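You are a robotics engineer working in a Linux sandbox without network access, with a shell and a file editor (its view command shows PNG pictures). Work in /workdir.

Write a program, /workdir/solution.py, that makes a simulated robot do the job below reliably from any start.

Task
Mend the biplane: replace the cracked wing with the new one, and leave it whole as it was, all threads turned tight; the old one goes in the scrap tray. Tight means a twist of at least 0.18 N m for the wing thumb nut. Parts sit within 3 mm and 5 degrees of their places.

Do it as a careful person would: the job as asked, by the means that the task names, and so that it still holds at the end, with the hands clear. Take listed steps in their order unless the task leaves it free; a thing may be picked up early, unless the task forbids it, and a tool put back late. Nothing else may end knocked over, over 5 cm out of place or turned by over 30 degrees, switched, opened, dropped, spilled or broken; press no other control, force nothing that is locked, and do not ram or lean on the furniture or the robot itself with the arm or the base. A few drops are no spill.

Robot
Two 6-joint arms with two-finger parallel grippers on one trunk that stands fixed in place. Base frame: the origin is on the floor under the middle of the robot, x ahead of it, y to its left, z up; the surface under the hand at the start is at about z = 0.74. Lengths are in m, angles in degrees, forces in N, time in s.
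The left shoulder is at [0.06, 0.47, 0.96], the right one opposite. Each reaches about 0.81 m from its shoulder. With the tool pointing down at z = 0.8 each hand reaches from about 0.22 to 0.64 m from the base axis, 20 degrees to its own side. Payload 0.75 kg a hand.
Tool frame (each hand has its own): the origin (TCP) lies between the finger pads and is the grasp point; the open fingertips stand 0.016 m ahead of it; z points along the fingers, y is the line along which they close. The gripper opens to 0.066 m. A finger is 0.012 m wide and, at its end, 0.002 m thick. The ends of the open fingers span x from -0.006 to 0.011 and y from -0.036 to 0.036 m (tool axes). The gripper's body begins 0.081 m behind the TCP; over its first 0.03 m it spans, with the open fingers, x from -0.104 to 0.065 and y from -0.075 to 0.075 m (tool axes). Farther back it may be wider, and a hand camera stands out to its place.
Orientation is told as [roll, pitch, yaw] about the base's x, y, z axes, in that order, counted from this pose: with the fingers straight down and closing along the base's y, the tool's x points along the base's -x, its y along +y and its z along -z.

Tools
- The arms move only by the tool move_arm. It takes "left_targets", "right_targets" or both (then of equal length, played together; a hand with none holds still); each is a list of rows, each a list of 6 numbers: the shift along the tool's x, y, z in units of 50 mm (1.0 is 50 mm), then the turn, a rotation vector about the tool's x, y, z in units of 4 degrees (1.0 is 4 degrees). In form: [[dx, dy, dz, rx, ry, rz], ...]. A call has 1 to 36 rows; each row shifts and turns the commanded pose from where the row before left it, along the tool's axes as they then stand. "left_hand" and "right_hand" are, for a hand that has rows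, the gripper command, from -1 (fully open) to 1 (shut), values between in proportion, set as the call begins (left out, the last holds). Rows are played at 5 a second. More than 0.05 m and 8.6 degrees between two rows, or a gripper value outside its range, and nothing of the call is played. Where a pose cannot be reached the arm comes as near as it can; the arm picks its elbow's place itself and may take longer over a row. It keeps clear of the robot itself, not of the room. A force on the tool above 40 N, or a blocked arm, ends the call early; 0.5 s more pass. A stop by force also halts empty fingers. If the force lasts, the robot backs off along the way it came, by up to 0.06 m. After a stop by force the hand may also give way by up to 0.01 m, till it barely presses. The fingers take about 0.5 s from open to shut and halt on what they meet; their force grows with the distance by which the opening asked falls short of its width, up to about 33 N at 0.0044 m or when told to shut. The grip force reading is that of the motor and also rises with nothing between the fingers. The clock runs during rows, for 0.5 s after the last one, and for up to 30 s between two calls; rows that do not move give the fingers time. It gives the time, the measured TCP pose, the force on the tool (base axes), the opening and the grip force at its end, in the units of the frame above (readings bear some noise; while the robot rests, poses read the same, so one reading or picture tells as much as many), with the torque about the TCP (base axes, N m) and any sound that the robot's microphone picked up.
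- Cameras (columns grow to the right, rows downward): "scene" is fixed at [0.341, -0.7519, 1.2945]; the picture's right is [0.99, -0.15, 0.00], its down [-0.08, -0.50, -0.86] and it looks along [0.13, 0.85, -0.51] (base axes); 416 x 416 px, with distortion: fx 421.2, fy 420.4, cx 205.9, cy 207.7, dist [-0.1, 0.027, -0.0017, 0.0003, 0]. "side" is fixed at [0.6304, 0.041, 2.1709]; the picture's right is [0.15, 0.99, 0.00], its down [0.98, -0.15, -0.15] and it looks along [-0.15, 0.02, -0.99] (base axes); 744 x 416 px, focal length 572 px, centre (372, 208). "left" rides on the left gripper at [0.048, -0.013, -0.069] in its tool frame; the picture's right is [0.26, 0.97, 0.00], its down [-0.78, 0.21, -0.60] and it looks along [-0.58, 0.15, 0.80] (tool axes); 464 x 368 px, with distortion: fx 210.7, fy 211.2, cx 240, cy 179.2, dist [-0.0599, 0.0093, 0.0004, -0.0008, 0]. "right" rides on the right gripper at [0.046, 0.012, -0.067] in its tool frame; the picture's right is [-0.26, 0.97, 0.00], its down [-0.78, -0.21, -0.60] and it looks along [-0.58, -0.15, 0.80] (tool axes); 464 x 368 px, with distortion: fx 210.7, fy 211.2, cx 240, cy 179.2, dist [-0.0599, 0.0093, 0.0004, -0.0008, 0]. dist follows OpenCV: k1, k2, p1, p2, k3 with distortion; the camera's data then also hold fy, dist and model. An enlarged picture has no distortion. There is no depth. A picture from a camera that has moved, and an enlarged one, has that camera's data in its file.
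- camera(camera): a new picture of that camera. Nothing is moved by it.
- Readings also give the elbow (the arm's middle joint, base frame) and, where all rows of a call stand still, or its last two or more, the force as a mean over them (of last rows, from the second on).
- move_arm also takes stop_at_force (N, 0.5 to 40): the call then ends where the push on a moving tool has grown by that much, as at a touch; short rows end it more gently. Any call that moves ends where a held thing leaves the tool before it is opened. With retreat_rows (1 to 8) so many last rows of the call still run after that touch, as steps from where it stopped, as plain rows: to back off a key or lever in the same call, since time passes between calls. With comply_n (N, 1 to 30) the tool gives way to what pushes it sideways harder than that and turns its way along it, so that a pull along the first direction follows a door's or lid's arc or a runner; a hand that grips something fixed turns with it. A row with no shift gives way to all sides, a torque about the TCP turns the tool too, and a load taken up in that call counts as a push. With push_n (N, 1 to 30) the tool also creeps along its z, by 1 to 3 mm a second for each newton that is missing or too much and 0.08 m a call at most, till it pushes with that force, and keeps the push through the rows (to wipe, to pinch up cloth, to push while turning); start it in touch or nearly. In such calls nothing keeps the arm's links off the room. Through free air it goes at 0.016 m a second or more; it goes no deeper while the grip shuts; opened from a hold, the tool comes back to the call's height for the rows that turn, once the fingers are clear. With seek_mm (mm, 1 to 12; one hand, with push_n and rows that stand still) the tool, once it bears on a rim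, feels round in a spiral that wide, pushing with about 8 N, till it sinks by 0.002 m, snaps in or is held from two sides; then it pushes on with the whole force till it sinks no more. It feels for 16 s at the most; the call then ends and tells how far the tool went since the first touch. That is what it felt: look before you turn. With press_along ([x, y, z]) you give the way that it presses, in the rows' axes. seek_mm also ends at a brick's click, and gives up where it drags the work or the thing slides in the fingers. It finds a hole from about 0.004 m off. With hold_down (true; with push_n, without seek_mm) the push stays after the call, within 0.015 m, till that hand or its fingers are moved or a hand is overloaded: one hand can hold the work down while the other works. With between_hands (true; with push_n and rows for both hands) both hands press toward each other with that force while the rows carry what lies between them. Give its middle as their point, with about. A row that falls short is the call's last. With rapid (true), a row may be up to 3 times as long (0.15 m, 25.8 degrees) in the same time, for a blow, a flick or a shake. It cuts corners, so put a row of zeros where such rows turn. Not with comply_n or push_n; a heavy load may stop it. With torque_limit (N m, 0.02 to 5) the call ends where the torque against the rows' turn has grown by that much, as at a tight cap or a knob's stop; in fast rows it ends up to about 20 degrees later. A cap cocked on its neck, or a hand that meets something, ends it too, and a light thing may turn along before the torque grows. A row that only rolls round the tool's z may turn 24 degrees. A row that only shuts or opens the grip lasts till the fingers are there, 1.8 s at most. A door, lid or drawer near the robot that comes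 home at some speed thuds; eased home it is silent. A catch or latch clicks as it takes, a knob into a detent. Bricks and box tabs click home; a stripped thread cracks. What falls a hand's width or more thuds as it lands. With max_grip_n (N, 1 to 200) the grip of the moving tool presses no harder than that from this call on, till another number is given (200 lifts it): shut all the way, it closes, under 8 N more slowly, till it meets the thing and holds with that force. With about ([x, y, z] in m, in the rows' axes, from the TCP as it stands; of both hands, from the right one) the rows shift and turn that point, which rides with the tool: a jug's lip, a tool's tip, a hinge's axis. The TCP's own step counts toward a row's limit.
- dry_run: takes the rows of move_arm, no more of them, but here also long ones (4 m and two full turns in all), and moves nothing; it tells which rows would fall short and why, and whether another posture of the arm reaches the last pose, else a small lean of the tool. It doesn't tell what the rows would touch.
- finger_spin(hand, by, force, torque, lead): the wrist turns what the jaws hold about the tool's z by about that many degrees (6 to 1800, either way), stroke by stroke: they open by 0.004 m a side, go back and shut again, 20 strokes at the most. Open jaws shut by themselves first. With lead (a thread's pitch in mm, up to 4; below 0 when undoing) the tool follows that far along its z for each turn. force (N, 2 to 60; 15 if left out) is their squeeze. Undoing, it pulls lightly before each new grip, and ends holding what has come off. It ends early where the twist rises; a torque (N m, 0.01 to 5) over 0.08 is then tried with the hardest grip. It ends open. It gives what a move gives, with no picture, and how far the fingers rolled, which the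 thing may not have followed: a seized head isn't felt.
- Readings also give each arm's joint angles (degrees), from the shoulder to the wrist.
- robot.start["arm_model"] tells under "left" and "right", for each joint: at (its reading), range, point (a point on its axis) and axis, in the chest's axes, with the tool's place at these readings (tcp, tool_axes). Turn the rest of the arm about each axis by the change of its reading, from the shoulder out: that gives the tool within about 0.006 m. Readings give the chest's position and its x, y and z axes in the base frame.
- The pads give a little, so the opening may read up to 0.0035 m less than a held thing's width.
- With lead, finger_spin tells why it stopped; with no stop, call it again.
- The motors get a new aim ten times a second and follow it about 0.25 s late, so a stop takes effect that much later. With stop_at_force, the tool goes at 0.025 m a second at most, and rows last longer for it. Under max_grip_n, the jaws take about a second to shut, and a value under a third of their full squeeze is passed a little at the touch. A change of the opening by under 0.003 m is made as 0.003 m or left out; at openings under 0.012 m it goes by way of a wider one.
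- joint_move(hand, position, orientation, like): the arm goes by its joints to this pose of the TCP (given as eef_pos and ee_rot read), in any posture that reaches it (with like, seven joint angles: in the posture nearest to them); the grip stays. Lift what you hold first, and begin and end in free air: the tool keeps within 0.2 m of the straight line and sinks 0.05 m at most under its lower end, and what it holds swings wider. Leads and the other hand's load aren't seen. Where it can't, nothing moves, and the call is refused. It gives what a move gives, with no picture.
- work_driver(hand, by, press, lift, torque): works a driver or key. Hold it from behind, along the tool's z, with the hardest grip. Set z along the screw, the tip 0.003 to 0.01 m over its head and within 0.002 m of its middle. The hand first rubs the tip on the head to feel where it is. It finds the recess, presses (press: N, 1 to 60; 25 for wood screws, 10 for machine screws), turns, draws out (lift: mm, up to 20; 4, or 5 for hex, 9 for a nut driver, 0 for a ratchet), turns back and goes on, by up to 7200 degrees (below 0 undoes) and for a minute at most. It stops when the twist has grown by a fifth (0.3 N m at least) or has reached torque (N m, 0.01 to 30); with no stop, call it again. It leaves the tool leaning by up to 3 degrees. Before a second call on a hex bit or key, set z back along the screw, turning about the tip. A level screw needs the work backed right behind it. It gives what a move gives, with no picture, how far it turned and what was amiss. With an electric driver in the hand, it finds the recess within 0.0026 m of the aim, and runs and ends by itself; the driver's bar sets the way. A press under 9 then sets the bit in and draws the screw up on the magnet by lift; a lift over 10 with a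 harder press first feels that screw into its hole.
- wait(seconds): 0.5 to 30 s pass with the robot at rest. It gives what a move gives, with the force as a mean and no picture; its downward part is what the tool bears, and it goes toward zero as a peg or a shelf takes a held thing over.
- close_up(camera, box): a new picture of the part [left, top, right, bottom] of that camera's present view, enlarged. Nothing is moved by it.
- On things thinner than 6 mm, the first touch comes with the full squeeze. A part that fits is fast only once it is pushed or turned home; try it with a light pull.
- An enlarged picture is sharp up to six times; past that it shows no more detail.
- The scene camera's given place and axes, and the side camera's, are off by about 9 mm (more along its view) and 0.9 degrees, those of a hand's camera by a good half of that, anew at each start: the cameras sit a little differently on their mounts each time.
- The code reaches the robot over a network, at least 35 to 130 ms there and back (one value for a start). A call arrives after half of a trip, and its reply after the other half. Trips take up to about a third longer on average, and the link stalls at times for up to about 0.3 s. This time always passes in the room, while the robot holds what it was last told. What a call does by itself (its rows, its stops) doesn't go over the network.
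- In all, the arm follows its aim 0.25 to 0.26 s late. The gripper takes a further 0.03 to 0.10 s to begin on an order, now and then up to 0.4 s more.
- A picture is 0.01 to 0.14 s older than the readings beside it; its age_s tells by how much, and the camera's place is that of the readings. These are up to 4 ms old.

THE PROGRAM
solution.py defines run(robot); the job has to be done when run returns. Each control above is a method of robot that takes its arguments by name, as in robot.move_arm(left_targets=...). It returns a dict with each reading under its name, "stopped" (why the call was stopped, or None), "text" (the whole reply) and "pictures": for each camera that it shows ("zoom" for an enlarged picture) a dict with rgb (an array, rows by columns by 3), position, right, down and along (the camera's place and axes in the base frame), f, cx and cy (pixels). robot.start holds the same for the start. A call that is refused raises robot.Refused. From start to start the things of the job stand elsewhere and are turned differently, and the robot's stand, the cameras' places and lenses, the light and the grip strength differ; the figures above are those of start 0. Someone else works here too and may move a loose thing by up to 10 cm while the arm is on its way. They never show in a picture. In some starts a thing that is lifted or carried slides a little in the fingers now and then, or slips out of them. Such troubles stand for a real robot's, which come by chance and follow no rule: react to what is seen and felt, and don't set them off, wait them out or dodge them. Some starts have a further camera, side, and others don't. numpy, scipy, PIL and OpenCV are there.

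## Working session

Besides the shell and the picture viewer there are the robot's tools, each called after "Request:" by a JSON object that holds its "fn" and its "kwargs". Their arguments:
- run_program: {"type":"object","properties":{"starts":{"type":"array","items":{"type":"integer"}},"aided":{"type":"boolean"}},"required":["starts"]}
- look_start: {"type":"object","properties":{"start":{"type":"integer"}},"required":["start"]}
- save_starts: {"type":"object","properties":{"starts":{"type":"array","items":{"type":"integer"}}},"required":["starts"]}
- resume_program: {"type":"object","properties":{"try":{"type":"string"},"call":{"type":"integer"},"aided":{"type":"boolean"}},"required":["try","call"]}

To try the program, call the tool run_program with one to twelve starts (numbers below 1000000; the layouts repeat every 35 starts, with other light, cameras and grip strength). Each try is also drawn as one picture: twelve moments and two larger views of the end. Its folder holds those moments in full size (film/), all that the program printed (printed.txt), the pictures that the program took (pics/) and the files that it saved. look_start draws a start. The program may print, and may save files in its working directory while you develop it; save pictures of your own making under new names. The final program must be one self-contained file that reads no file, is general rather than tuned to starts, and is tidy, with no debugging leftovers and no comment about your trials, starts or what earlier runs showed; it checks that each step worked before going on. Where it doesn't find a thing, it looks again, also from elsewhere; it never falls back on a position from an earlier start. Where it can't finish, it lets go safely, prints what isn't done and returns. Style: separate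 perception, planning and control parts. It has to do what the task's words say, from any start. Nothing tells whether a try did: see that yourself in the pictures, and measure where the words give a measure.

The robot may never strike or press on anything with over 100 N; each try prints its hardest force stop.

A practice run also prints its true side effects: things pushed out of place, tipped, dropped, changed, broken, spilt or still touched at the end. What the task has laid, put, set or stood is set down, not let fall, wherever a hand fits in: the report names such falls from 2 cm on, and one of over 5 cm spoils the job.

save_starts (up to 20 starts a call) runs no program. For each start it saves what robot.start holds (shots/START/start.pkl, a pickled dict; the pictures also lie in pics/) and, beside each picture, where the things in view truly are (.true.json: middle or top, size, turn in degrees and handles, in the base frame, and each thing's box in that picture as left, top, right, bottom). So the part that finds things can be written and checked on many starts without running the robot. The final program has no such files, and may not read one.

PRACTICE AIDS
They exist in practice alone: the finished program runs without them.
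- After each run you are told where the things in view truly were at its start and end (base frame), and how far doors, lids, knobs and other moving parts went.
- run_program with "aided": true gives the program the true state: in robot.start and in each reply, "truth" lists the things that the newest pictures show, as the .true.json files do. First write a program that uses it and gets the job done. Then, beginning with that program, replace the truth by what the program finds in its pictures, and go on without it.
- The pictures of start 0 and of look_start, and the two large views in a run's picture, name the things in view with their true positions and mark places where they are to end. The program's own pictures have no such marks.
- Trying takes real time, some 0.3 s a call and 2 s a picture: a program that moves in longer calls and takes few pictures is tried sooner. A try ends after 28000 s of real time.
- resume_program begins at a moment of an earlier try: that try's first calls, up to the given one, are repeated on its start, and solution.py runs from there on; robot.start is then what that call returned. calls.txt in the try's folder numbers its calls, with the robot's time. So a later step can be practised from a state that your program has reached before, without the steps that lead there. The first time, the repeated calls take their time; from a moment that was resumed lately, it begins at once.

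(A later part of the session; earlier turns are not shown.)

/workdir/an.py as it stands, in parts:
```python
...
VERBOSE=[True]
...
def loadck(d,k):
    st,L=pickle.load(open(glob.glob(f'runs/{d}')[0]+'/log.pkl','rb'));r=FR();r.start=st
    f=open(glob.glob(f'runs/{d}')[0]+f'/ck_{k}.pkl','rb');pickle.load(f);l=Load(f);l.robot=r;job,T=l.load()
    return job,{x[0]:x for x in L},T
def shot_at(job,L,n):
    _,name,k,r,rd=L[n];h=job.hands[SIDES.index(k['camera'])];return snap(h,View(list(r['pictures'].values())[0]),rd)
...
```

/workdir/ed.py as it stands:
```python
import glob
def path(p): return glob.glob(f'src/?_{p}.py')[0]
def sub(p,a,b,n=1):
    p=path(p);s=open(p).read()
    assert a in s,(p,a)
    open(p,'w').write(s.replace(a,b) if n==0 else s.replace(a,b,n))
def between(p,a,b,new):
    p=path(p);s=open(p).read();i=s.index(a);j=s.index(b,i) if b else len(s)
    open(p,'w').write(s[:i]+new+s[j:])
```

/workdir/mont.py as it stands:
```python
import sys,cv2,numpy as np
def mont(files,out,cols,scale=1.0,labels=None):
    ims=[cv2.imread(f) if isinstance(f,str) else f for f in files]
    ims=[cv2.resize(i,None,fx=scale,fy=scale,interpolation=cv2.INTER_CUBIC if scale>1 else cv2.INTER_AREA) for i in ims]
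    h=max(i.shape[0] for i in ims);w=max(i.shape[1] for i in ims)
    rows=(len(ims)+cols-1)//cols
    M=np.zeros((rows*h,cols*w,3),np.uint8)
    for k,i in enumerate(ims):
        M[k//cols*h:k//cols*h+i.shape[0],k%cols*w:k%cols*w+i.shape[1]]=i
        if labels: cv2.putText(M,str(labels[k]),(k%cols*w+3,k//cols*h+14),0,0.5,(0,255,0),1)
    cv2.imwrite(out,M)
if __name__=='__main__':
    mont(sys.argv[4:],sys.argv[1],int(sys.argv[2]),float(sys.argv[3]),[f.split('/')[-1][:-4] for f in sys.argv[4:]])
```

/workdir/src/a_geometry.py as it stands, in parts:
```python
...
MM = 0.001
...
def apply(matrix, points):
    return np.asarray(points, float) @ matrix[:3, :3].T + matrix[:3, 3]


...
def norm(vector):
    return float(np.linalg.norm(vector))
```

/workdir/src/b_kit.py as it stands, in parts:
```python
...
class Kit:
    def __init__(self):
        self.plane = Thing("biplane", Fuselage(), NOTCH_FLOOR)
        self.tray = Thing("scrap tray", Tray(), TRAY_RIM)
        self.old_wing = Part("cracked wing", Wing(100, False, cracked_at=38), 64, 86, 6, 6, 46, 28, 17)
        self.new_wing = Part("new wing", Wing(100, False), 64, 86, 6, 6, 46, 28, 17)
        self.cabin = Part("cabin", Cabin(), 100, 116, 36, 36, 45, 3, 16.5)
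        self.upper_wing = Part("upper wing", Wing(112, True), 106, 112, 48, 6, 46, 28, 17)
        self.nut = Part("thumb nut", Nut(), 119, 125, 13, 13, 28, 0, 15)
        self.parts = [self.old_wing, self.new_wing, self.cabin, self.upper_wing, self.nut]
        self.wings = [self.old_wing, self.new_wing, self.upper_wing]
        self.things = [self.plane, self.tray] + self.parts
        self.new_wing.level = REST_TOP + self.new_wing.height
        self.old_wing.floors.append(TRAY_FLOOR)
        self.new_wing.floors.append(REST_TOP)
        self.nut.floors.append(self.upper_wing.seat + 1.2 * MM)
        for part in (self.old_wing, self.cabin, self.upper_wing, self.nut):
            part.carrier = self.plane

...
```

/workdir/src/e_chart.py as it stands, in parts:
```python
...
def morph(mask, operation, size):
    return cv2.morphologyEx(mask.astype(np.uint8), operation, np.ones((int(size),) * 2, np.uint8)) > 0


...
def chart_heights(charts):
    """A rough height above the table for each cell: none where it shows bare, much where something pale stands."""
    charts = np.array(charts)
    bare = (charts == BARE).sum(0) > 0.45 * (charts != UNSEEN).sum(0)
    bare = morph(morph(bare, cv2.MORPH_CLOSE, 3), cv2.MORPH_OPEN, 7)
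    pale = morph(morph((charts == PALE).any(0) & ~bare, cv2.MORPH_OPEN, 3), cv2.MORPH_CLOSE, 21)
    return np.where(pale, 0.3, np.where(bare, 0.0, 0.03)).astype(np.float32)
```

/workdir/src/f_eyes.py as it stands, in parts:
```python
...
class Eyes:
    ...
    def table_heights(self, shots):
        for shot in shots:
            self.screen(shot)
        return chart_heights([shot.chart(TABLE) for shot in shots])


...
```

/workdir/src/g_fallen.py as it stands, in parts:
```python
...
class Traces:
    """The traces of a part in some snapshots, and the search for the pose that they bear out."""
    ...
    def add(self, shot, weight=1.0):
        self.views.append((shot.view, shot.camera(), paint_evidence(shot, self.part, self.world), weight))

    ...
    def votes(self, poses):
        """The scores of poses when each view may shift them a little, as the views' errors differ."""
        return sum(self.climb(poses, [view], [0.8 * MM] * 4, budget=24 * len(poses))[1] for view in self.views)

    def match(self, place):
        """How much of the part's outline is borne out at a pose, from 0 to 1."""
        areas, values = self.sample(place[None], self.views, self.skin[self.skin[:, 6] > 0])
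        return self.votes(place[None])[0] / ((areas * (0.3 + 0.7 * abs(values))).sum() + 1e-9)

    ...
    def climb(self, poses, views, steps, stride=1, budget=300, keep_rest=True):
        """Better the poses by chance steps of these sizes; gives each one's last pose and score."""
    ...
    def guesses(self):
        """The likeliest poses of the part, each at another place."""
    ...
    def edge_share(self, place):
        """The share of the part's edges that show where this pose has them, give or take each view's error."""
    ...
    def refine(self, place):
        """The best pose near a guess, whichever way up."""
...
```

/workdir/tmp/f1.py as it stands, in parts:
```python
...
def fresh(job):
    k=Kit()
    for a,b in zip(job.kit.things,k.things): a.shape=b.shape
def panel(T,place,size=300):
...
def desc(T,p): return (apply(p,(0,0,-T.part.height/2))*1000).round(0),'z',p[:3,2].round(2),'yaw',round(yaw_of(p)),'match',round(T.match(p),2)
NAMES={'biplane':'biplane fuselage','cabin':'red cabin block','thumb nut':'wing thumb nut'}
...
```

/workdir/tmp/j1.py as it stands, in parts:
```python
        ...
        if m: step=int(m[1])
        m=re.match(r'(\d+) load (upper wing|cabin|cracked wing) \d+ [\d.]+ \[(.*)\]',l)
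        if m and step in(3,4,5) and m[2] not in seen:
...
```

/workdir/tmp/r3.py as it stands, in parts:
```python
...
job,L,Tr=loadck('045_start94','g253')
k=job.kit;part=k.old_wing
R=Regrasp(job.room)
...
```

View /workdir/tmp/a.png

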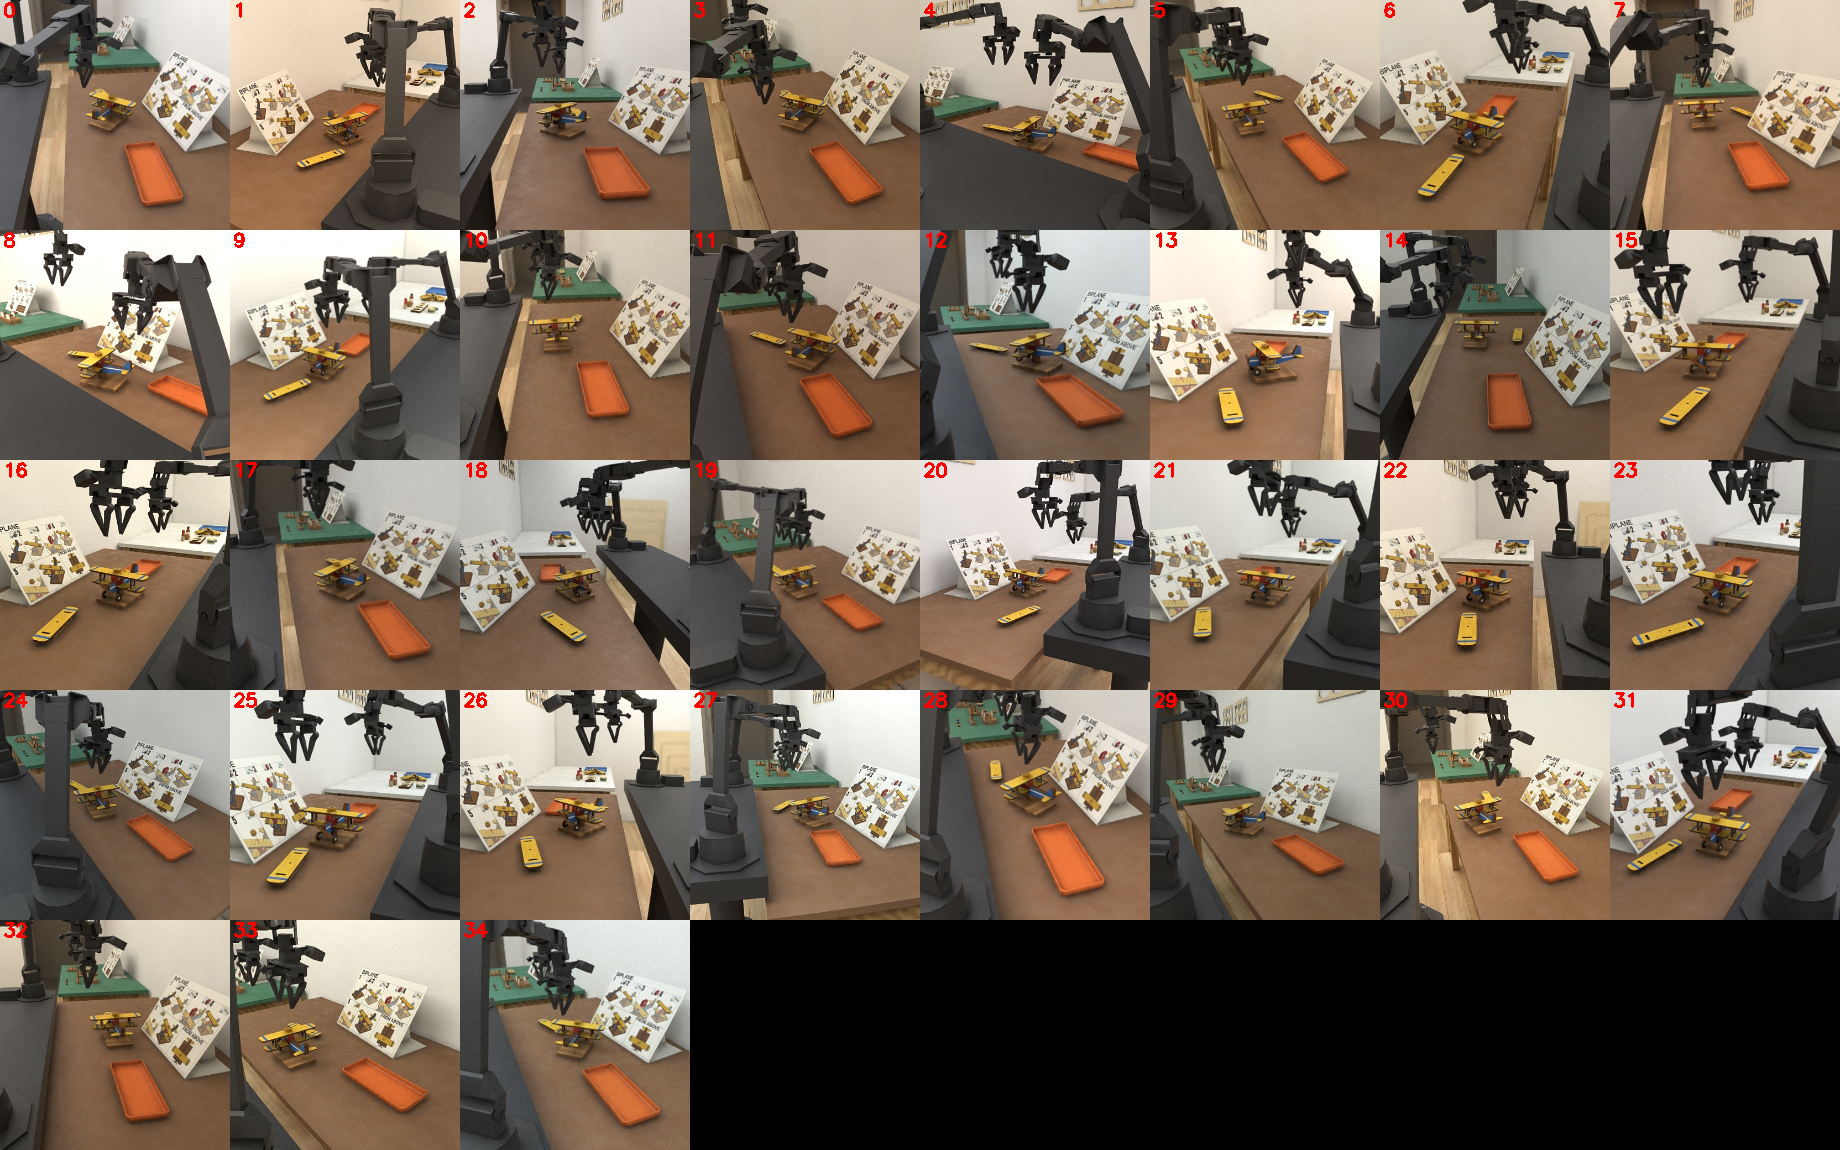

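```bash
cd /workdir; cat tmp/f1.py; sed -n 186,198p runs/045_start93/calls.txt; cat > tmp/e4.py <<'E'
import sys; sys.path.insert(0,'.')
from ed import *
sub('chart','''    """A rough height above the table for each cell: none where it shows bare, much where something pale stands."""''','''    """A rough height above the table for each cell: none where it shows bare, much where something pale stands on it."""''')
sub('chart','''    return np.where(pale, 0.3,''','''    outline = np.zeros(bare.shape, np.uint8)
    if bare.any():
        cv2.fillConvexPoly(outline, cv2.convexHull(cv2.findNonZero(bare.astype(np.uint8))), 1)
    return np.where(pale & morph(outline, cv2.MORPH_ERODE, 7), 0.3,''')
E
python3 tmp/e4.py; cat > tmp/h1.py <<'E'
import sys,time; sys.path.insert(0,'.')
from an import *
VERBOSE[0]=False
ims=[]
for d in sorted(glob.glob('runs/04[35]_*')):
    d=d.split('/')[1];job,L,Tr=loadck(d,1)
    shots=[shot_at(job,L,n) for n in L if n<=19 and L[n][1]=='camera']
    row=[]
    for hand in job.hands:
        H=job.eyes.table_heights([s for s in shots if s.hand is hand])
        im=cv2.cvtColor((np.clip(H,0,.25)*1000).astype(np.uint8),cv2.COLOR_GRAY2BGR);im[H==.03]=(90,60,60);im[(job.room.heights[hand]>.1)&(H<.1)]=(0,0,200)
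        row.append(cv2.resize(im,None,fx=.7,fy=.7))
    im=np.vstack(row);cv2.putText(im,d[-2:],(3,16),0,.6,(0,255,255),2);ims.append(im)
while len(ims)%6: ims.append(ims[0]*0)
cv2.imwrite('tmp/a.png',np.vstack([np.hstack(ims[i:i+6]) for i in range(0,len(ims),6)]))
E
python3 tmp/h1.py
```

```text
import sys,time; sys.path.insert(0,'.')
from an import *
def fresh(job):
    k=Kit()
    for a,b in zip(job.kit.things,k.things): a.shape=b.shape
def panel(T,place,size=300):
    ims=[]
    for v,cam,ev,_ in T.views:
        e=np.dstack([ev<-.1,ev>.1,ev>.1]).astype(np.uint8)*np.array([90,255,255],np.uint8)
        im=bgr(v);P=inverse(cam)@place
        for s in T.part.shape.solids:
            u=v.project(apply(P,s));h=cv2.convexHull((u*16).astype(np.int32))
            cv2.polylines(e,[h],True,(255,0,255),1,cv2.LINE_AA,4)
        u=v.project(apply(P,[(0,0,0),(0,0,.02)])).astype(int);cv2.line(e,tuple(u[0]),tuple(u[1]),(0,255,0),1)
        U=v.project(apply(P,np.vstack(T.part.shape.solids)));c=(U.min(0)+U.max(0))/2;r=np.ptp(U,axis=0).max()*.9
        M=np.array([[size/2/r,0,size/2-c[0]*size/2/r],[0,size/2/r,size/2-c[1]*size/2/r]])
        ims+=[cv2.warpAffine(x,M,(size,size)) for x in (im,e)]
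    ims=ims[:6]
    while len(ims)<6: ims.append(ims[0]*0)
    return np.hstack(ims)
def desc(T,p): return (apply(p,(0,0,-T.part.height/2))*1000).round(0),'z',p[:3,2].round(2),'yaw',round(yaw_of(p)),'match',round(T.match(p),2)
NAMES={'biplane':'biplane fuselage','cabin':'red cabin block','thumb nut':'wing thumb nut'}
def gcase(run,n,part):
    job,L,Tr=loadck(run,f'g{n}');fresh(job);part=getattr(job.kit,part)
    calls=[];k=n
    while len(calls)<3:
        if L[k][1]=='close_up': calls.append(k);k-=1
        elif L[k][1]=='camera': calls.append(k)
        k-=1
    shots=[shot_at(job,L,c) for c in calls[::-1]]
    t=time.time();T=Traces(part,job.world,shots);G=T.guesses();p=T.refine(G[0])
    tr=Tr.get(NAMES.get(part.name,part.name),{})
    print(run,n,*desc(T,p),'truth',[tr.get(k) for k in('centre','yaw','tilt')],'t',round(time.time()-t,1));return panel(T,p,230)
if __name__=='__main__':
    cv2.imwrite('tmp/a.png',np.vstack([gcase(a.split(':')[0]+'*',int(a.split(':')[1]),a.split(':')[2]) for a in sys.argv[1:]]))
186 379.9 s move_arm
187 381.9 s move_arm
188 383.5 s move_arm
189 384.4 s move_arm
190 386.4 s move_arm
191 388.8 s move_arm
192 388.9 s camera
193 389.4 s close_up
194 393.4 s move_arm
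195 393.5 s camera
196 398.0 s move_arm
197 398.3 s camera
198 413.5 s dry_run
```

View /workdir/tmp/a.png

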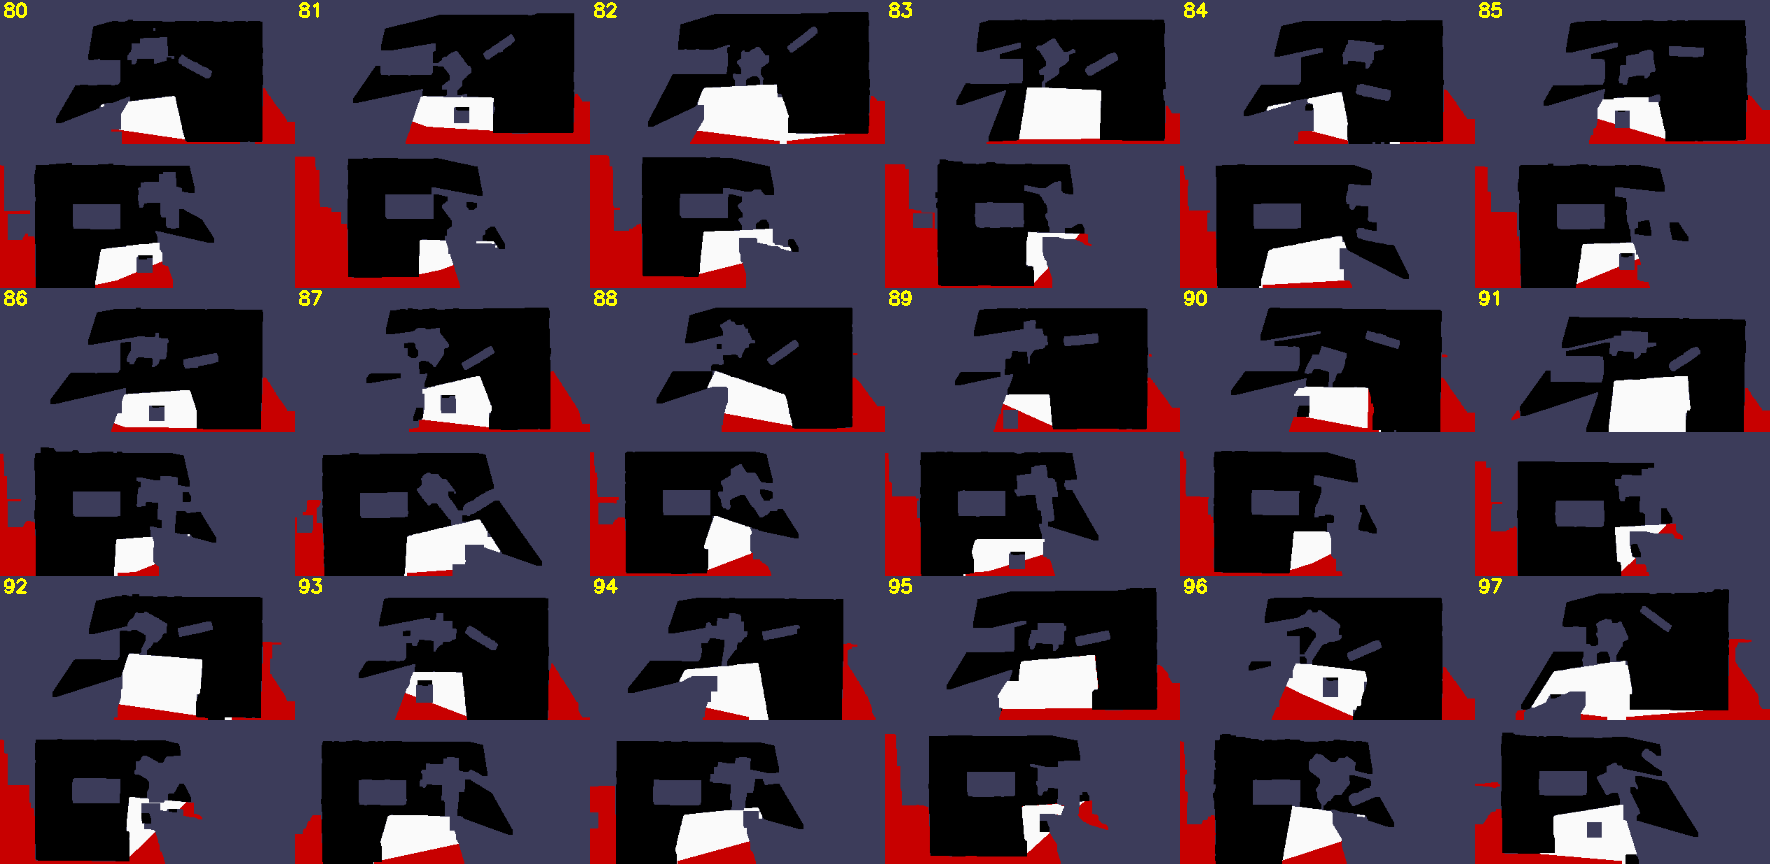

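```bash
cd /workdir; cat > tmp/f2.py <<'E'
import sys; sys.path.insert(0,'tmp')
from f1 import *
def gcase2(run,n,part):
    job,L,Tr=loadck(run,f'g{n}');fresh(job);part=getattr(job.kit,part)
    calls=[];k=n
    while len(calls)<3:
        if L[k][1]=='close_up': calls.append(k);k-=1
        elif L[k][1]=='camera': calls.append(k)
        k-=1
    shots=[shot_at(job,L,c) for c in calls[::-1]]
    T=Traces(part,job.world,shots);out=[]
    for g in T.guesses()[:2]:
        p=T.refine(g);print(run,n,*desc(T,p),'votes',T.votes(p[None])*1e6,'edges',round(T.edge_share(p),2));out.append(panel(T,p,230))
    return np.vstack(out)
if __name__=='__main__':
    VERBOSE[0]=False
    cv2.imwrite('tmp/a.png',np.vstack([gcase2(a.split(':')[0]+'*',int(a.split(':')[1]),a.split(':')[2]) for a in sys.argv[1:]]))
E
python3 tmp/f2.py 045_start93:197:upper_wing 045_start93:151:upper_wing
```

```text
045_start93* 197 [405.  52. 825.] z [0. 0. 1.] yaw -179 match 0.53 votes [7119.564] edges 0.68
045_start93* 197 [433. 120. 775.] z [-0.18 -0.91  0.37] yaw -7 match 0.92 votes [5305.366] edges 0.06
045_start93* 151 [407.  49. 823.] z [0. 0. 1.] yaw -179 match 0.67 votes [9011.915] edges 0.87
045_start93* 151 [459. 128. 794.] z [-0.29 -0.95  0.07] yaw 164 match 0.76 votes [5508.829] edges 0.07
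```

View /workdir/tmp/a.png

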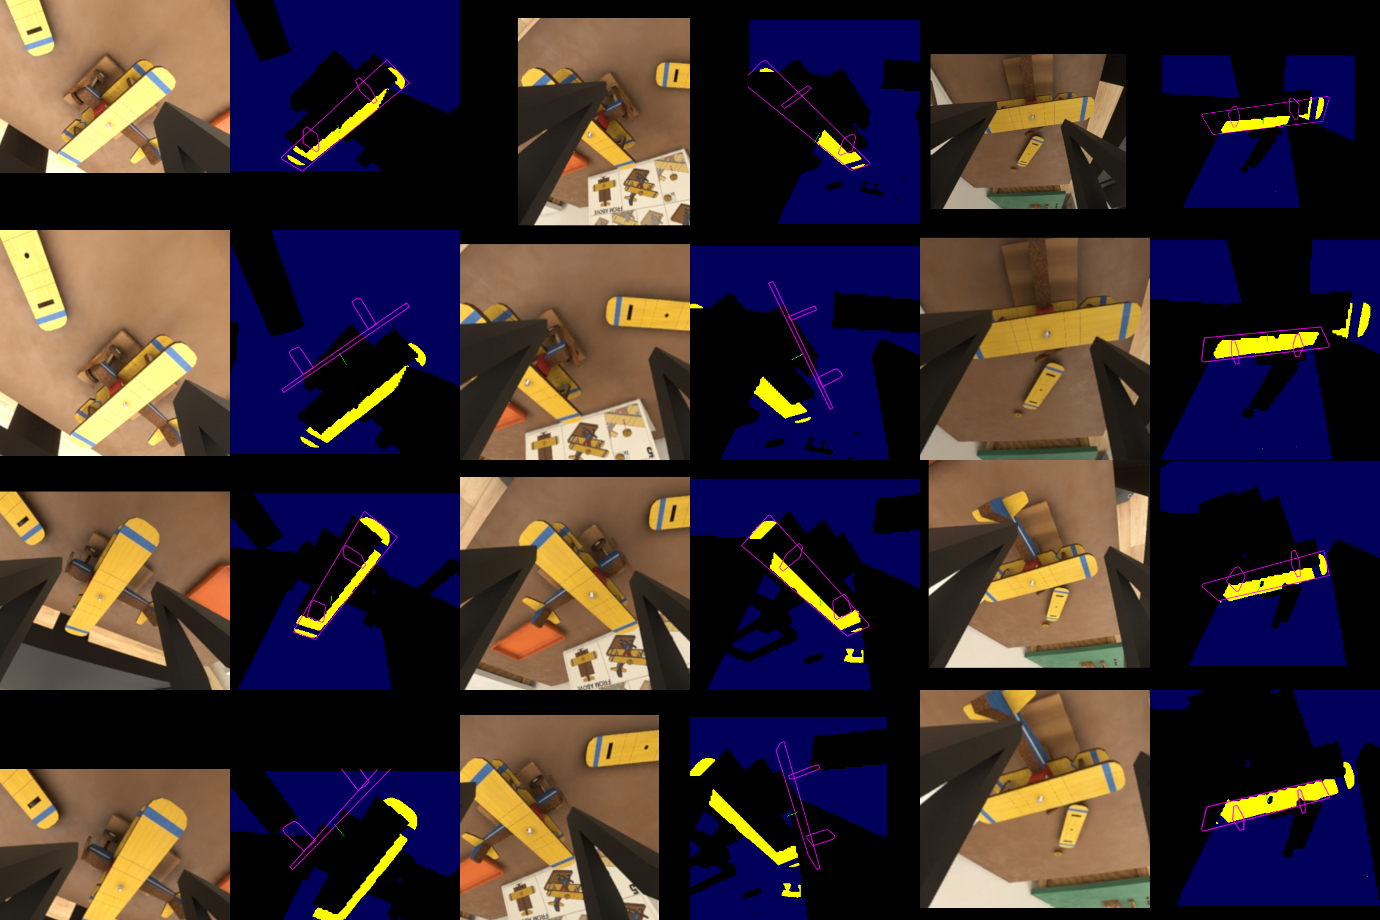

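```bash
cd /workdir; cat > tmp/f3.py <<'E'
import sys,re; sys.path.insert(0,'tmp')
from f1 import *
VERBOSE[0]=False
ATTR={'upper wing':'upper_wing','cabin':'cabin','thumb nut':'nut','cracked wing':'old_wing','new wing':'new_wing'}
cases=[]
for f in sorted(glob.glob('runs/04[0-5]*/out.txt')):
    seen=set();cnt=0
    for l in open(f):
        m=re.match(r'(\d+) GUESS (.*?) centre',l)
        if m and m[1] not in seen:
            seen.add(m[1]);cnt+=1
            if cnt<=6: cases.append((f.split('/')[1],int(m[1]),m[2]))
for run,n,name in cases[int(sys.argv[1])::2]:
  try:
    job,L,Tr=loadck(run,f'g{n}');fresh(job);part=getattr(job.kit,ATTR[name])
    calls=[];k=n
    while len(calls)<3:
        if L[k][1]=='close_up': calls.append(k);k-=1
        elif L[k][1]=='camera': calls.append(k)
        k-=1
    shots=[shot_at(job,L,c) for c in calls[::-1]]
    T=Traces(part,job.world,shots);tr=Tr.get(NAMES.get(name,name),{})
    for i,g in enumerate(T.guesses()[:2]):
        p=T.refine(g);c=apply(p,(0,0,-part.height/2));err=norm(c-tr['centre'])*1000;tilt=np.degrees(np.arccos(np.clip(p[2,2],-1,1)))
        pv=np.array([T.climb(p[None],[v],[0.8*MM]*4,budget=24)[1][0] for v in T.views])*1e6
        print(run,n,name[:6],i,'OK ' if err<20 else 'BAD',f'err {err:4.0f} tilt {tilt:3.0f}/{tr["tilt"]:3.0f} match {T.match(p):.2f} edges {T.edge_share(p):.2f} votes',np.sort(pv)[::-1].round(),flush=True)
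  except Exception as e: print(run,n,'EXC',repr(e))
E
(OMP_NUM_THREADS=1 python3 tmp/f3.py 0 > tmp/f3_0.txt 2>&1 & OMP_NUM_THREADS=1 python3 tmp/f3.py 1 > tmp/f3_1.txt 2>&1; wait); cat tmp/f3_?.txt | sort -k3,3 -k5,5 -k1,2 | cut -c1-130
```

```text
042_start78 216 cabin 0 OK  err   10 tilt  90/ 90 match 0.99 edges 0.49 votes [1807. 1785. 1540.]
042_start78 246 cabin 0 OK  err   10 tilt   0/  0 match 1.12 edges 0.90 votes [1932. 1707. 1390.]
043_start82 152 cabin 0 OK  err    7 tilt  90/ 90 match 0.95 edges 0.42 votes [1743. 1716. 1356.]
043_start82 161 cabin 0 OK  err    6 tilt  90/ 90 match 1.00 edges 0.48 votes [2025. 1786. 1633.]
043_start82 170 cabin 0 OK  err    7 tilt  90/ 90 match 0.99 edges 0.48 votes [2011. 1772. 1422.]
043_start82 179 cabin 0 OK  err    7 tilt  90/ 90 match 0.99 edges 0.47 votes [1993. 1777. 1388.]
043_start82 188 cabin 0 OK  err    5 tilt  90/ 90 match 0.96 edges 0.42 votes [1789. 1710. 1262.]
043_start82 197 cabin 0 OK  err    5 tilt  90/ 90 match 1.04 edges 0.48 votes [1847. 1733. 1585.]
043_start85 353 cabin 0 OK  err    2 tilt  90/ 90 match 1.01 edges 0.56 votes [1940. 1808. 1777.]
043_start85 382 cabin 0 OK  err    5 tilt   0/  0 match 1.13 edges 0.92 votes [1928. 1647. 1634.]
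045_start90 184 cabin 0 OK  err    7 tilt   0/  0 match 0.94 edges 0.62 votes [1191. 1033. 1014.]
045_start91 296 cabin 0 OK  err    3 tilt   0/  0 match 1.00 edges 0.78 votes [1989. 1165.  421.]
045_start92 157 cabin 0 OK  err    3 tilt   0/  0 match 1.02 edges 0.57 votes [1448. 1130. 1050.]
045_start95 199 cabin 0 OK  err    2 tilt   0/  0 match 0.91 edges 0.55 votes [1178.  998.  953.]
045_start94 218 cracke 1 BAD err   57 tilt  19/ 90 match 0.26 edges 0.07 votes [2805.  983. -489.]
045_start94 328 cracke 0 BAD err   26 tilt   0/  0 match 0.68 edges 0.62 votes [7208. 6476. 1949.]
045_start94 218 cracke 0 OK  err    8 tilt  90/ 90 match 0.91 edges 0.62 votes [3577. 3147.  269.]
045_start94 253 cracke 0 OK  err   13 tilt   0/  0 match 0.83 edges 0.94 votes [6517. 5747. 5345.]
045_start94 282 cracke 0 OK  err   11 tilt   0/  0 match 0.85 edges 0.97 votes [6542. 6464. 6143.]
045_start94 302 cracke 0 OK  err   14 tilt   0/  0 match 0.80 edges 0.74 votes [6767. 5058. 3416.]
045_start94 318 cracke 0 OK  err   15 tilt   0/  0 match 0.83 edges 0.86 votes [6868. 6304. 6199.]
045_start97 204 cracke 0 OK  err    6 tilt   0/179 match 0.77 edges 0.90 votes [6071. 3989. 3920.]
045_start97 235 cracke 0 OK  err    6 tilt   0/179 match 0.78 edges 0.93 votes [4991. 4430. 3642.]
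045_start97 244 cracke 0 OK  err    6 tilt   0/179 match 0.74 edges 0.81 votes [5335. 3921. 2242.]
045_start97 273 cracke 0 OK  err    5 tilt   0/180 match 0.79 edges 0.84 votes [5646. 5584. 5128.]
042_start78 268 new wi 0 OK  err    7 tilt   0/  0 match 0.87 edges 0.95 votes [6931. 6700. 6682.]
042_start78 296 new wi 0 OK  err   10 tilt   0/  0 match 0.95 edges 0.89 votes [7389. 7101. 5821.]
043_start80 209 new wi 0 OK  err    3 tilt   0/  0 match 0.83 edges 0.82 votes [6245. 5788. 4995.]
043_start84 210 new wi 0 OK  err    7 tilt   0/  0 match 0.86 edges 0.94 votes [6437. 5916. 5780.]
042_start78 342 thumb  0 BAD err  678 tilt 107/121 match 0.77 edges 0.21 votes [367. 364.  95.]
040_start78 220 thumb  0 OK  err   10 tilt 180/180 match 0.66 edges 0.45 votes [542. 265. 118.]
041_start78 217 thumb  0 OK  err    9 tilt 180/180 match 1.04 edges 0.67 votes [688. 643. 590.]
041_start78 233 thumb  0 OK  err    8 tilt 180/180 match 1.07 edges 0.72 votes [670. 664. 636.]
041_start78 261 thumb  0 OK  err    8 tilt 180/180 match 1.09 edges 0.72 votes [702. 669. 653.]
041_start78 275 thumb  0 OK  err    8 tilt 180/180 match 1.08 edges 0.70 votes [682. 664. 646.]
041_start78 307 thumb  0 OK  err   11 tilt  90/ 90 match 0.96 edges 0.32 votes [383. 347. 346.]
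043_start83 117 thumb  0 OK  err    5 tilt   0/  0 match 0.88 edges 0.54 votes [557. 490.   0.]
043_start83 147 thumb  0 OK  err    8 tilt   0/  0 match 1.07 edges 0.83 votes [643. 643. 548.]
043_start85 117 thumb  0 OK  err    6 tilt   0/179 match 0.72 edges 0.29 votes [519. 502. 194.]
043_start85 134 thumb  0 OK  err    3 tilt 180/179 match 0.90 edges 0.58 votes [596. 553. 510.]
043_start85 163 thumb  0 OK  err    6 tilt  90/ 90 match 1.01 edges 0.42 votes [566. 421. 344.]
043_start85 196 thumb  0 OK  err    4 tilt   0/  0 match 1.12 edges 0.89 votes [692. 679. 675.]
045_start88 145 thumb  0 OK  err    8 tilt   0/  0 match 0.77 edges 0.47 votes [493. 386. 312.]
045_start91 124 thumb  0 OK  err    5 tilt   0/  0 match 0.76 edges 0.54 votes [586. 463. 153.]
045_start96 138 thumb  0 OK  err    3 tilt   0/  0 match 1.11 edges 0.84 votes [656. 655. 605.]
040_start78 329 upper  1 BAD err  506 tilt 176/ 79 match 0.30 edges 0.00 votes [2022.    0.    0.]
040_start78 384 upper  0 BAD err 1294 tilt  77/180 match 0.08 edges 0.04 votes [170.   0. -19.]
040_start78 384 upper  1 BAD err 1643 tilt   0/180 match 0.05 edges 0.09 votes [191.   0.   0.]
045_start89 153 upper  1 BAD err   70 tilt  48/  3 match 0.44 edges 0.10 votes [4219.  664.  -85.]
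045_start89 166 upper  1 BAD err   43 tilt 180/  3 match 0.55 edges 0.85 votes [3327. 2095. 1744.]
045_start89 172 upper  1 BAD err   71 tilt  72/  3 match 0.56 edges 0.09 votes [5312.  121.    0.]
045_start89 195 upper  1 BAD err   48 tilt 180/  3 match 0.47 edges 0.16 votes [2800. 1727. 1450.]
045_start89 430 upper  1 BAD err   68 tilt  46/  0 match 0.43 edges 0.12 votes [4575.  642. -161.]
045_start89 443 upper  1 BAD err   50 tilt 180/  0 match 0.36 edges 0.19 votes [2194. 1807.  746.]
045_start93 138 upper  1 BAD err   84 tilt  48/  3 match 0.48 edges 0.08 votes [4291. 1756. -107.]
045_start93 151 upper  1 BAD err   98 tilt  86/  3 match 0.76 edges 0.07 votes [5509.    0.    0.]
045_start93 158 upper  1 BAD err   65 tilt  37/  3 match 0.44 edges 0.10 votes [3076. 2053.  -45.]
045_start93 197 upper  1 BAD err   89 tilt  68/  3 match 0.94 edges 0.06 votes [5219.    0.    0.]
045_start93 218 upper  1 BAD err   94 tilt  83/  3 match 0.71 edges 0.08 votes [3352. 3098.    0.]
045_start93 231 upper  1 BAD err   79 tilt  90/  3 match 0.76 edges 0.09 votes [5217.    0.    0.]
040_start78 249 upper  0 OK  err    8 tilt 180/180 match 0.85 edges 0.86 votes [7789. 6857. 3618.]
040_start78 281 upper  0 OK  err   10 tilt 180/180 match 0.88 edges 0.76 votes [8210. 7030. 6353.]
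040_start78 305 upper  0 OK  err   11 tilt 180/180 match 0.89 edges 0.76 votes [7463. 6781. 5933.]
040_start78 329 upper  0 OK  err   10 tilt  77/ 79 match 0.76 edges 0.77 votes [3985. 1716.  102.]
042_start78 316 upper  0 OK  err    6 tilt   8/  3 match 0.93 edges 0.91 votes [6463. 6131. 5625.]
043_start81 284 upper  0 OK  err    3 tilt   0/  0 match 0.93 edges 0.80 votes [8745. 7488. 5743.]
043_start86 286 upper  0 OK  err    4 tilt 180/180 match 0.85 edges 0.85 votes [6907. 5756. 5222.]
043_start86 315 upper  0 OK  err    2 tilt  80/ 79 match 1.00 edges 0.67 votes [5593. 1941.    0.]
043_start86 315 upper  1 OK  err    1 tilt  77/ 79 match 0.81 edges 0.64 votes [4752. 1666.    0.]
043_start86 341 upper  0 OK  err    4 tilt   0/  0 match 0.91 edges 0.92 votes [7085. 7045. 6052.]
043_start87 310 upper  0 OK  err    4 tilt   0/  0 match 0.96 edges 0.79 votes [7369. 7182. 6062.]
045_start89 153 upper  0 OK  err    5 tilt   0/  3 match 0.70 edges 0.73 votes [4012. 2659. 2166.]
045_start89 166 upper  0 OK  err    3 tilt  11/  3 match 0.67 edges 0.85 votes [4296. 2729. 1738.]
045_start89 172 upper  0 OK  err    2 tilt   0/  3 match 0.70 edges 0.87 votes [3789. 3160. 1965.]
045_start89 195 upper  0 OK  err    6 tilt   0/  3 match 0.65 edges 0.78 votes [3575. 2751. 1850.]
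045_start89 430 upper  0 OK  err    5 tilt   0/  0 match 0.70 edges 0.71 votes [3880. 2788. 2184.]
045_start89 443 upper  0 OK  err    5 tilt   0/  0 match 0.61 edges 0.80 votes [3264. 2404. 2091.]
045_start93 138 upper  0 OK  err    3 tilt   4/  3 match 0.67 edges 0.56 votes [3181. 2963. 2468.]
045_start93 151 upper  0 OK  err    6 tilt   0/  3 match 0.67 edges 0.87 votes [3098. 3078. 2871.]
045_start93 158 upper  0 OK  err    6 tilt   0/  3 match 0.67 edges 0.82 votes [3323. 3202. 2657.]
045_start93 197 upper  0 OK  err    1 tilt   0/  3 match 0.53 edges 0.68 votes [2773. 2632. 1667.]
045_start93 218 upper  0 OK  err    8 tilt   1/  3 match 0.71 edges 0.66 votes [3657. 3154. 2717.]
045_start93 231 upper  0 OK  err    6 tilt   0/  3 match 0.67 edges 0.91 votes [3324. 2910. 2616.]
```

```bash
cd /workdir; awk '$1>=17 && $1<=36' runs/045_start95/out.txt | cut -c1-170; echo; awk '$1>=405 && $1<=424' runs/045_start89/out.txt | cut -c1-170
```

```text
17 move left [ 279.61  470.02 1070.  ] [-0.89 -0.08  2.2   0.2  -0.5   0.37] [-1.6, 0.4, -2.7]
19 move left [452. 388. 960.] [ 1.5  -0.6   1.8  -0.1  -0.49 -0.11] [-1.6, 1.1, -2.2]
20 guess new wing [448. 384. 760.] 296 0.98
20 update new wing 296 0.98 [ 0.08  0.03 -0.29 -2.33 -1.19 -0.01] 1.4
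21 move left [ 444.98  383.74 1046.  ] [-0.39  0.33 -0.13  0.08  0.08 -0.01] [-0.5, -0.4, -0.3]
22 move left [ 384.  164. 1046.] [ 0.86 -0.4  -0.59 -0.16  0.02  0.16] [-6.9, 6.7, -5.7]
23 guess upper wing [384. 164. 846.] 117 0.21
23 guess upper wing [436. 164. 846.] 131 0.24
24 move left [ 384.  164. 1046.] [-0.34  1.41  1.18  0.01 -0.1   0.17] [-0.6, -0.6, -2.5]
25 guess upper wing [384. 164. 846.] 118 0.21
25 guess upper wing [436. 164. 846.] 141 0.29
26 move left [ 404.  368. 1046.] [-0.86 -0.98 -1.08  0.06  0.3  -0.11] [-0.9, 0.5, -0.8]
27 guess upper wing [428. 160. 846.] 73 0.09
27 guess upper wing [348. 160. 846.] 78 0.0
28 move left [ 404.  368. 1046.] [-0.43  0.7   2.25 -0.09 -0.42  0.01] [6.3, -1.1, 0.7]
30 move left [ 476.  156. 1046.] [ 1.98  0.98 -1.2  -0.2   0.26 -0.02] [3.9, -4.1, 2.8]
31 guess upper wing [388. 164. 846.] 61 0.2
31 guess upper wing [440. 164. 846.] 84 0.29
32 move left [ 476.  156. 1046.] [-0.33  0.8  -0.04  0.23  0.11  0.12] [10.4, -7.3, 5.9]
33 guess upper wing [452. 244. 846.] 65 0.23
33 guess upper wing [388. 164. 846.] 68 0.19
33 SETBACK the biplane is nowhere to be seen [0. 0. 0.]
34 move left [ 468.35  161.23 1070.  ] [-0.51  0.24 -1.43  0.11  0.27  0.03] [8.9, -7.7, 5.5]
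35 move left [ 299.61  470.02 1070.  ] [ 1.05 -0.77 -2.25 -0.04  0.6  -0.26] [-1.2, -0.1, 0.2]
36 move right [ 279.99  -99.98 1070.  ] [-0.21  1.02 -0.    0.2   0.2  -0.03] [-6.0, -9.9, -6.3]

405 servo 9 3 [-0.1  -0.08 -0.03] [0.14 0.2  0.4 ]
406 load upper wing 176 0.85 [ 1.42  0.13  5.78  0.18  9.55 -0.23]
406 update biplane 32 0.74 [-1.68 -1.74  1.73 -0.29  0.08  0.35] 15.0
407 move left [362.97  52.97 854.8 ] [ 1.79  1.35 -1.79  0.07  0.21  0.35] [-4.6, 5.9, -1.1]
415 servo 9 1 [-0.09 -0.06 -1.13] [0.09 0.16 0.23]
416 load upper wing 165 0.74 [ 0.69  0.01  3.17  0.27  5.31 -0.05]
416 update biplane 40 0.71 [ 0.35 -1.15  0.06 -0.04 -0.17  0.75] 14.1
416 lined up 2 [ 0.03  0.57 -4.2 ] [-0.1   5.85  0.45]
417 PROBE hover upper wing off [-2.2  1.4] z [0.804, 0.875] yaw 0.0 tilt 6 plane [0.4, 0.027, 0.799] -169.0 0
419 load upper wing 159 0.69 [ 0.37 -0.02  1.92 -0.04  3.1  -0.03]
419 dip upper wing -1.1 off [-0.42  0.69] pivot 22.3 [-8.4, 8.3, 9.1]
420 PROBE blocked upper wing off [-2.4  0.4] z [0.79, 0.87] yaw 1.0 tilt 8 plane [0.4, 0.027, 0.799] -169.0 0
422 move left [363.15  53.57 885.46] [ 0.57 -1.23  3.67 -0.19 -0.04  0.  ] [-2.3, 3.5, -2.3]
423 PROBE unseated upper wing off [-0.4  0.1] z [0.798, 0.846] yaw 1.0 tilt 0 plane [0.4, 0.027, 0.799] -169.0 0
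423 SETBACK the upper wing may not sit on its seat [389.48  59.74 846.  ]
424 move left [362.58  54.8  930.  ] [-0.56  0.5   0.8  -0.13  0.09 -0.09] [-2.8, 3.2, -2.6]
```

```bash
cd /workdir; ls; wc -l src/*.py; cat build.sh; cat e_run.py; cat e_slip.py
```

```text
an.py
blob.py
blob.txt
build.sh
dev.py
dr.py
e.py
e_drop.py
e_run.py
e_slip.py
ed.py
key.sh
kin.py
last.sh
lg.py
lint.py
mkexp.sh
mont.py
old
pics
pv.py
runs
shots
solution.py
src
st.py
start0
sum.sh
t1.py
t10.py
t11.py
t12.py
t13.py
t14.py
t15.py
t16.py
t17.py
t18.py
t19.py
t2.py
t20.py
t21.py
t22.py
t23.py
t24.py
t25.py
t26.py
t27.py
t28.py
t29.py
t3.py
t30.py
t31.py
t32.py
t33.py
t34.py
t35.py
t36.py
t4.py
t5.py
t6.py
t7.py
t8.py
t9.py
tmp
tq.py
tr.py
vis0.py
xlib.py
    94 src/a_geometry.py
   326 src/b_kit.py
   166 src/c_vision.py
    90 src/d_map.py
   112 src/e_chart.py
   193 src/f_eyes.py
   183 src/g_fallen.py
    67 src/h_arm.py
   310 src/i_hand.py
   124 src/j_plan.py
   116 src/k_regrasp.py
    87 src/l_scout.py
   233 src/m_work.py
   168 src/n_nut.py
    42 src/o_scrap.py
   201 src/p_salvage.py
   199 src/q_job.py
    74 src/z_dev.py
  2785 total
cat src/[a-z]_*.py blob.txt e.py > solution.py
def experiment(job):
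    job.run()
PLAN={}
_play=Hand.play
def _slipping(self,rows,**o):
    if PLAN and self.load and not self.load.carrier and STEP[0]>=PLAN['step'] and len(rows)>1 and norm(np.sum(rows,0)[:3])>.015:
        PLAN['k']-=1
        if PLAN['k']<0:
            n=int(PLAN['u']*(len(rows)-1));PLAN.clear();part=self.load
            if n: _play(self,rows[:n])
            self.load=None;_play(self,list(rows[n:n+3]),**{self.side+'_hand':-1.0})
            last=self.pose()@self.load_pose;trace('##### DROP',part.name,last[:3,3]*1000)
            raise Dropped(part,last)
    return _play(self,rows,**o)
Hand.play=_slipping
STEP=[0];_skip=skip
def skip(job,number,name):
    STEP[0]=number;return _skip(job,number,name)
def experiment(job):
    CAP[0]=7
    rng=np.random.default_rng(int(abs(job.link.start['left_eef_pos'][0]*1e4)+job.hands[0].mount[0,3]*1e7)%100000+SEED)
    step=int(rng.choice(STEPS))
    if not BLOB or FIRST[0]<=step: PLAN.update(step=step,k=int(rng.integers(0,4 if step!=5 else 8)),u=rng.random())
    trace('##### PLAN',PLAN)
    job.run();tt()
SEED=1;STEPS=[2,2,3,4,5,7,7,8,9,9]
```

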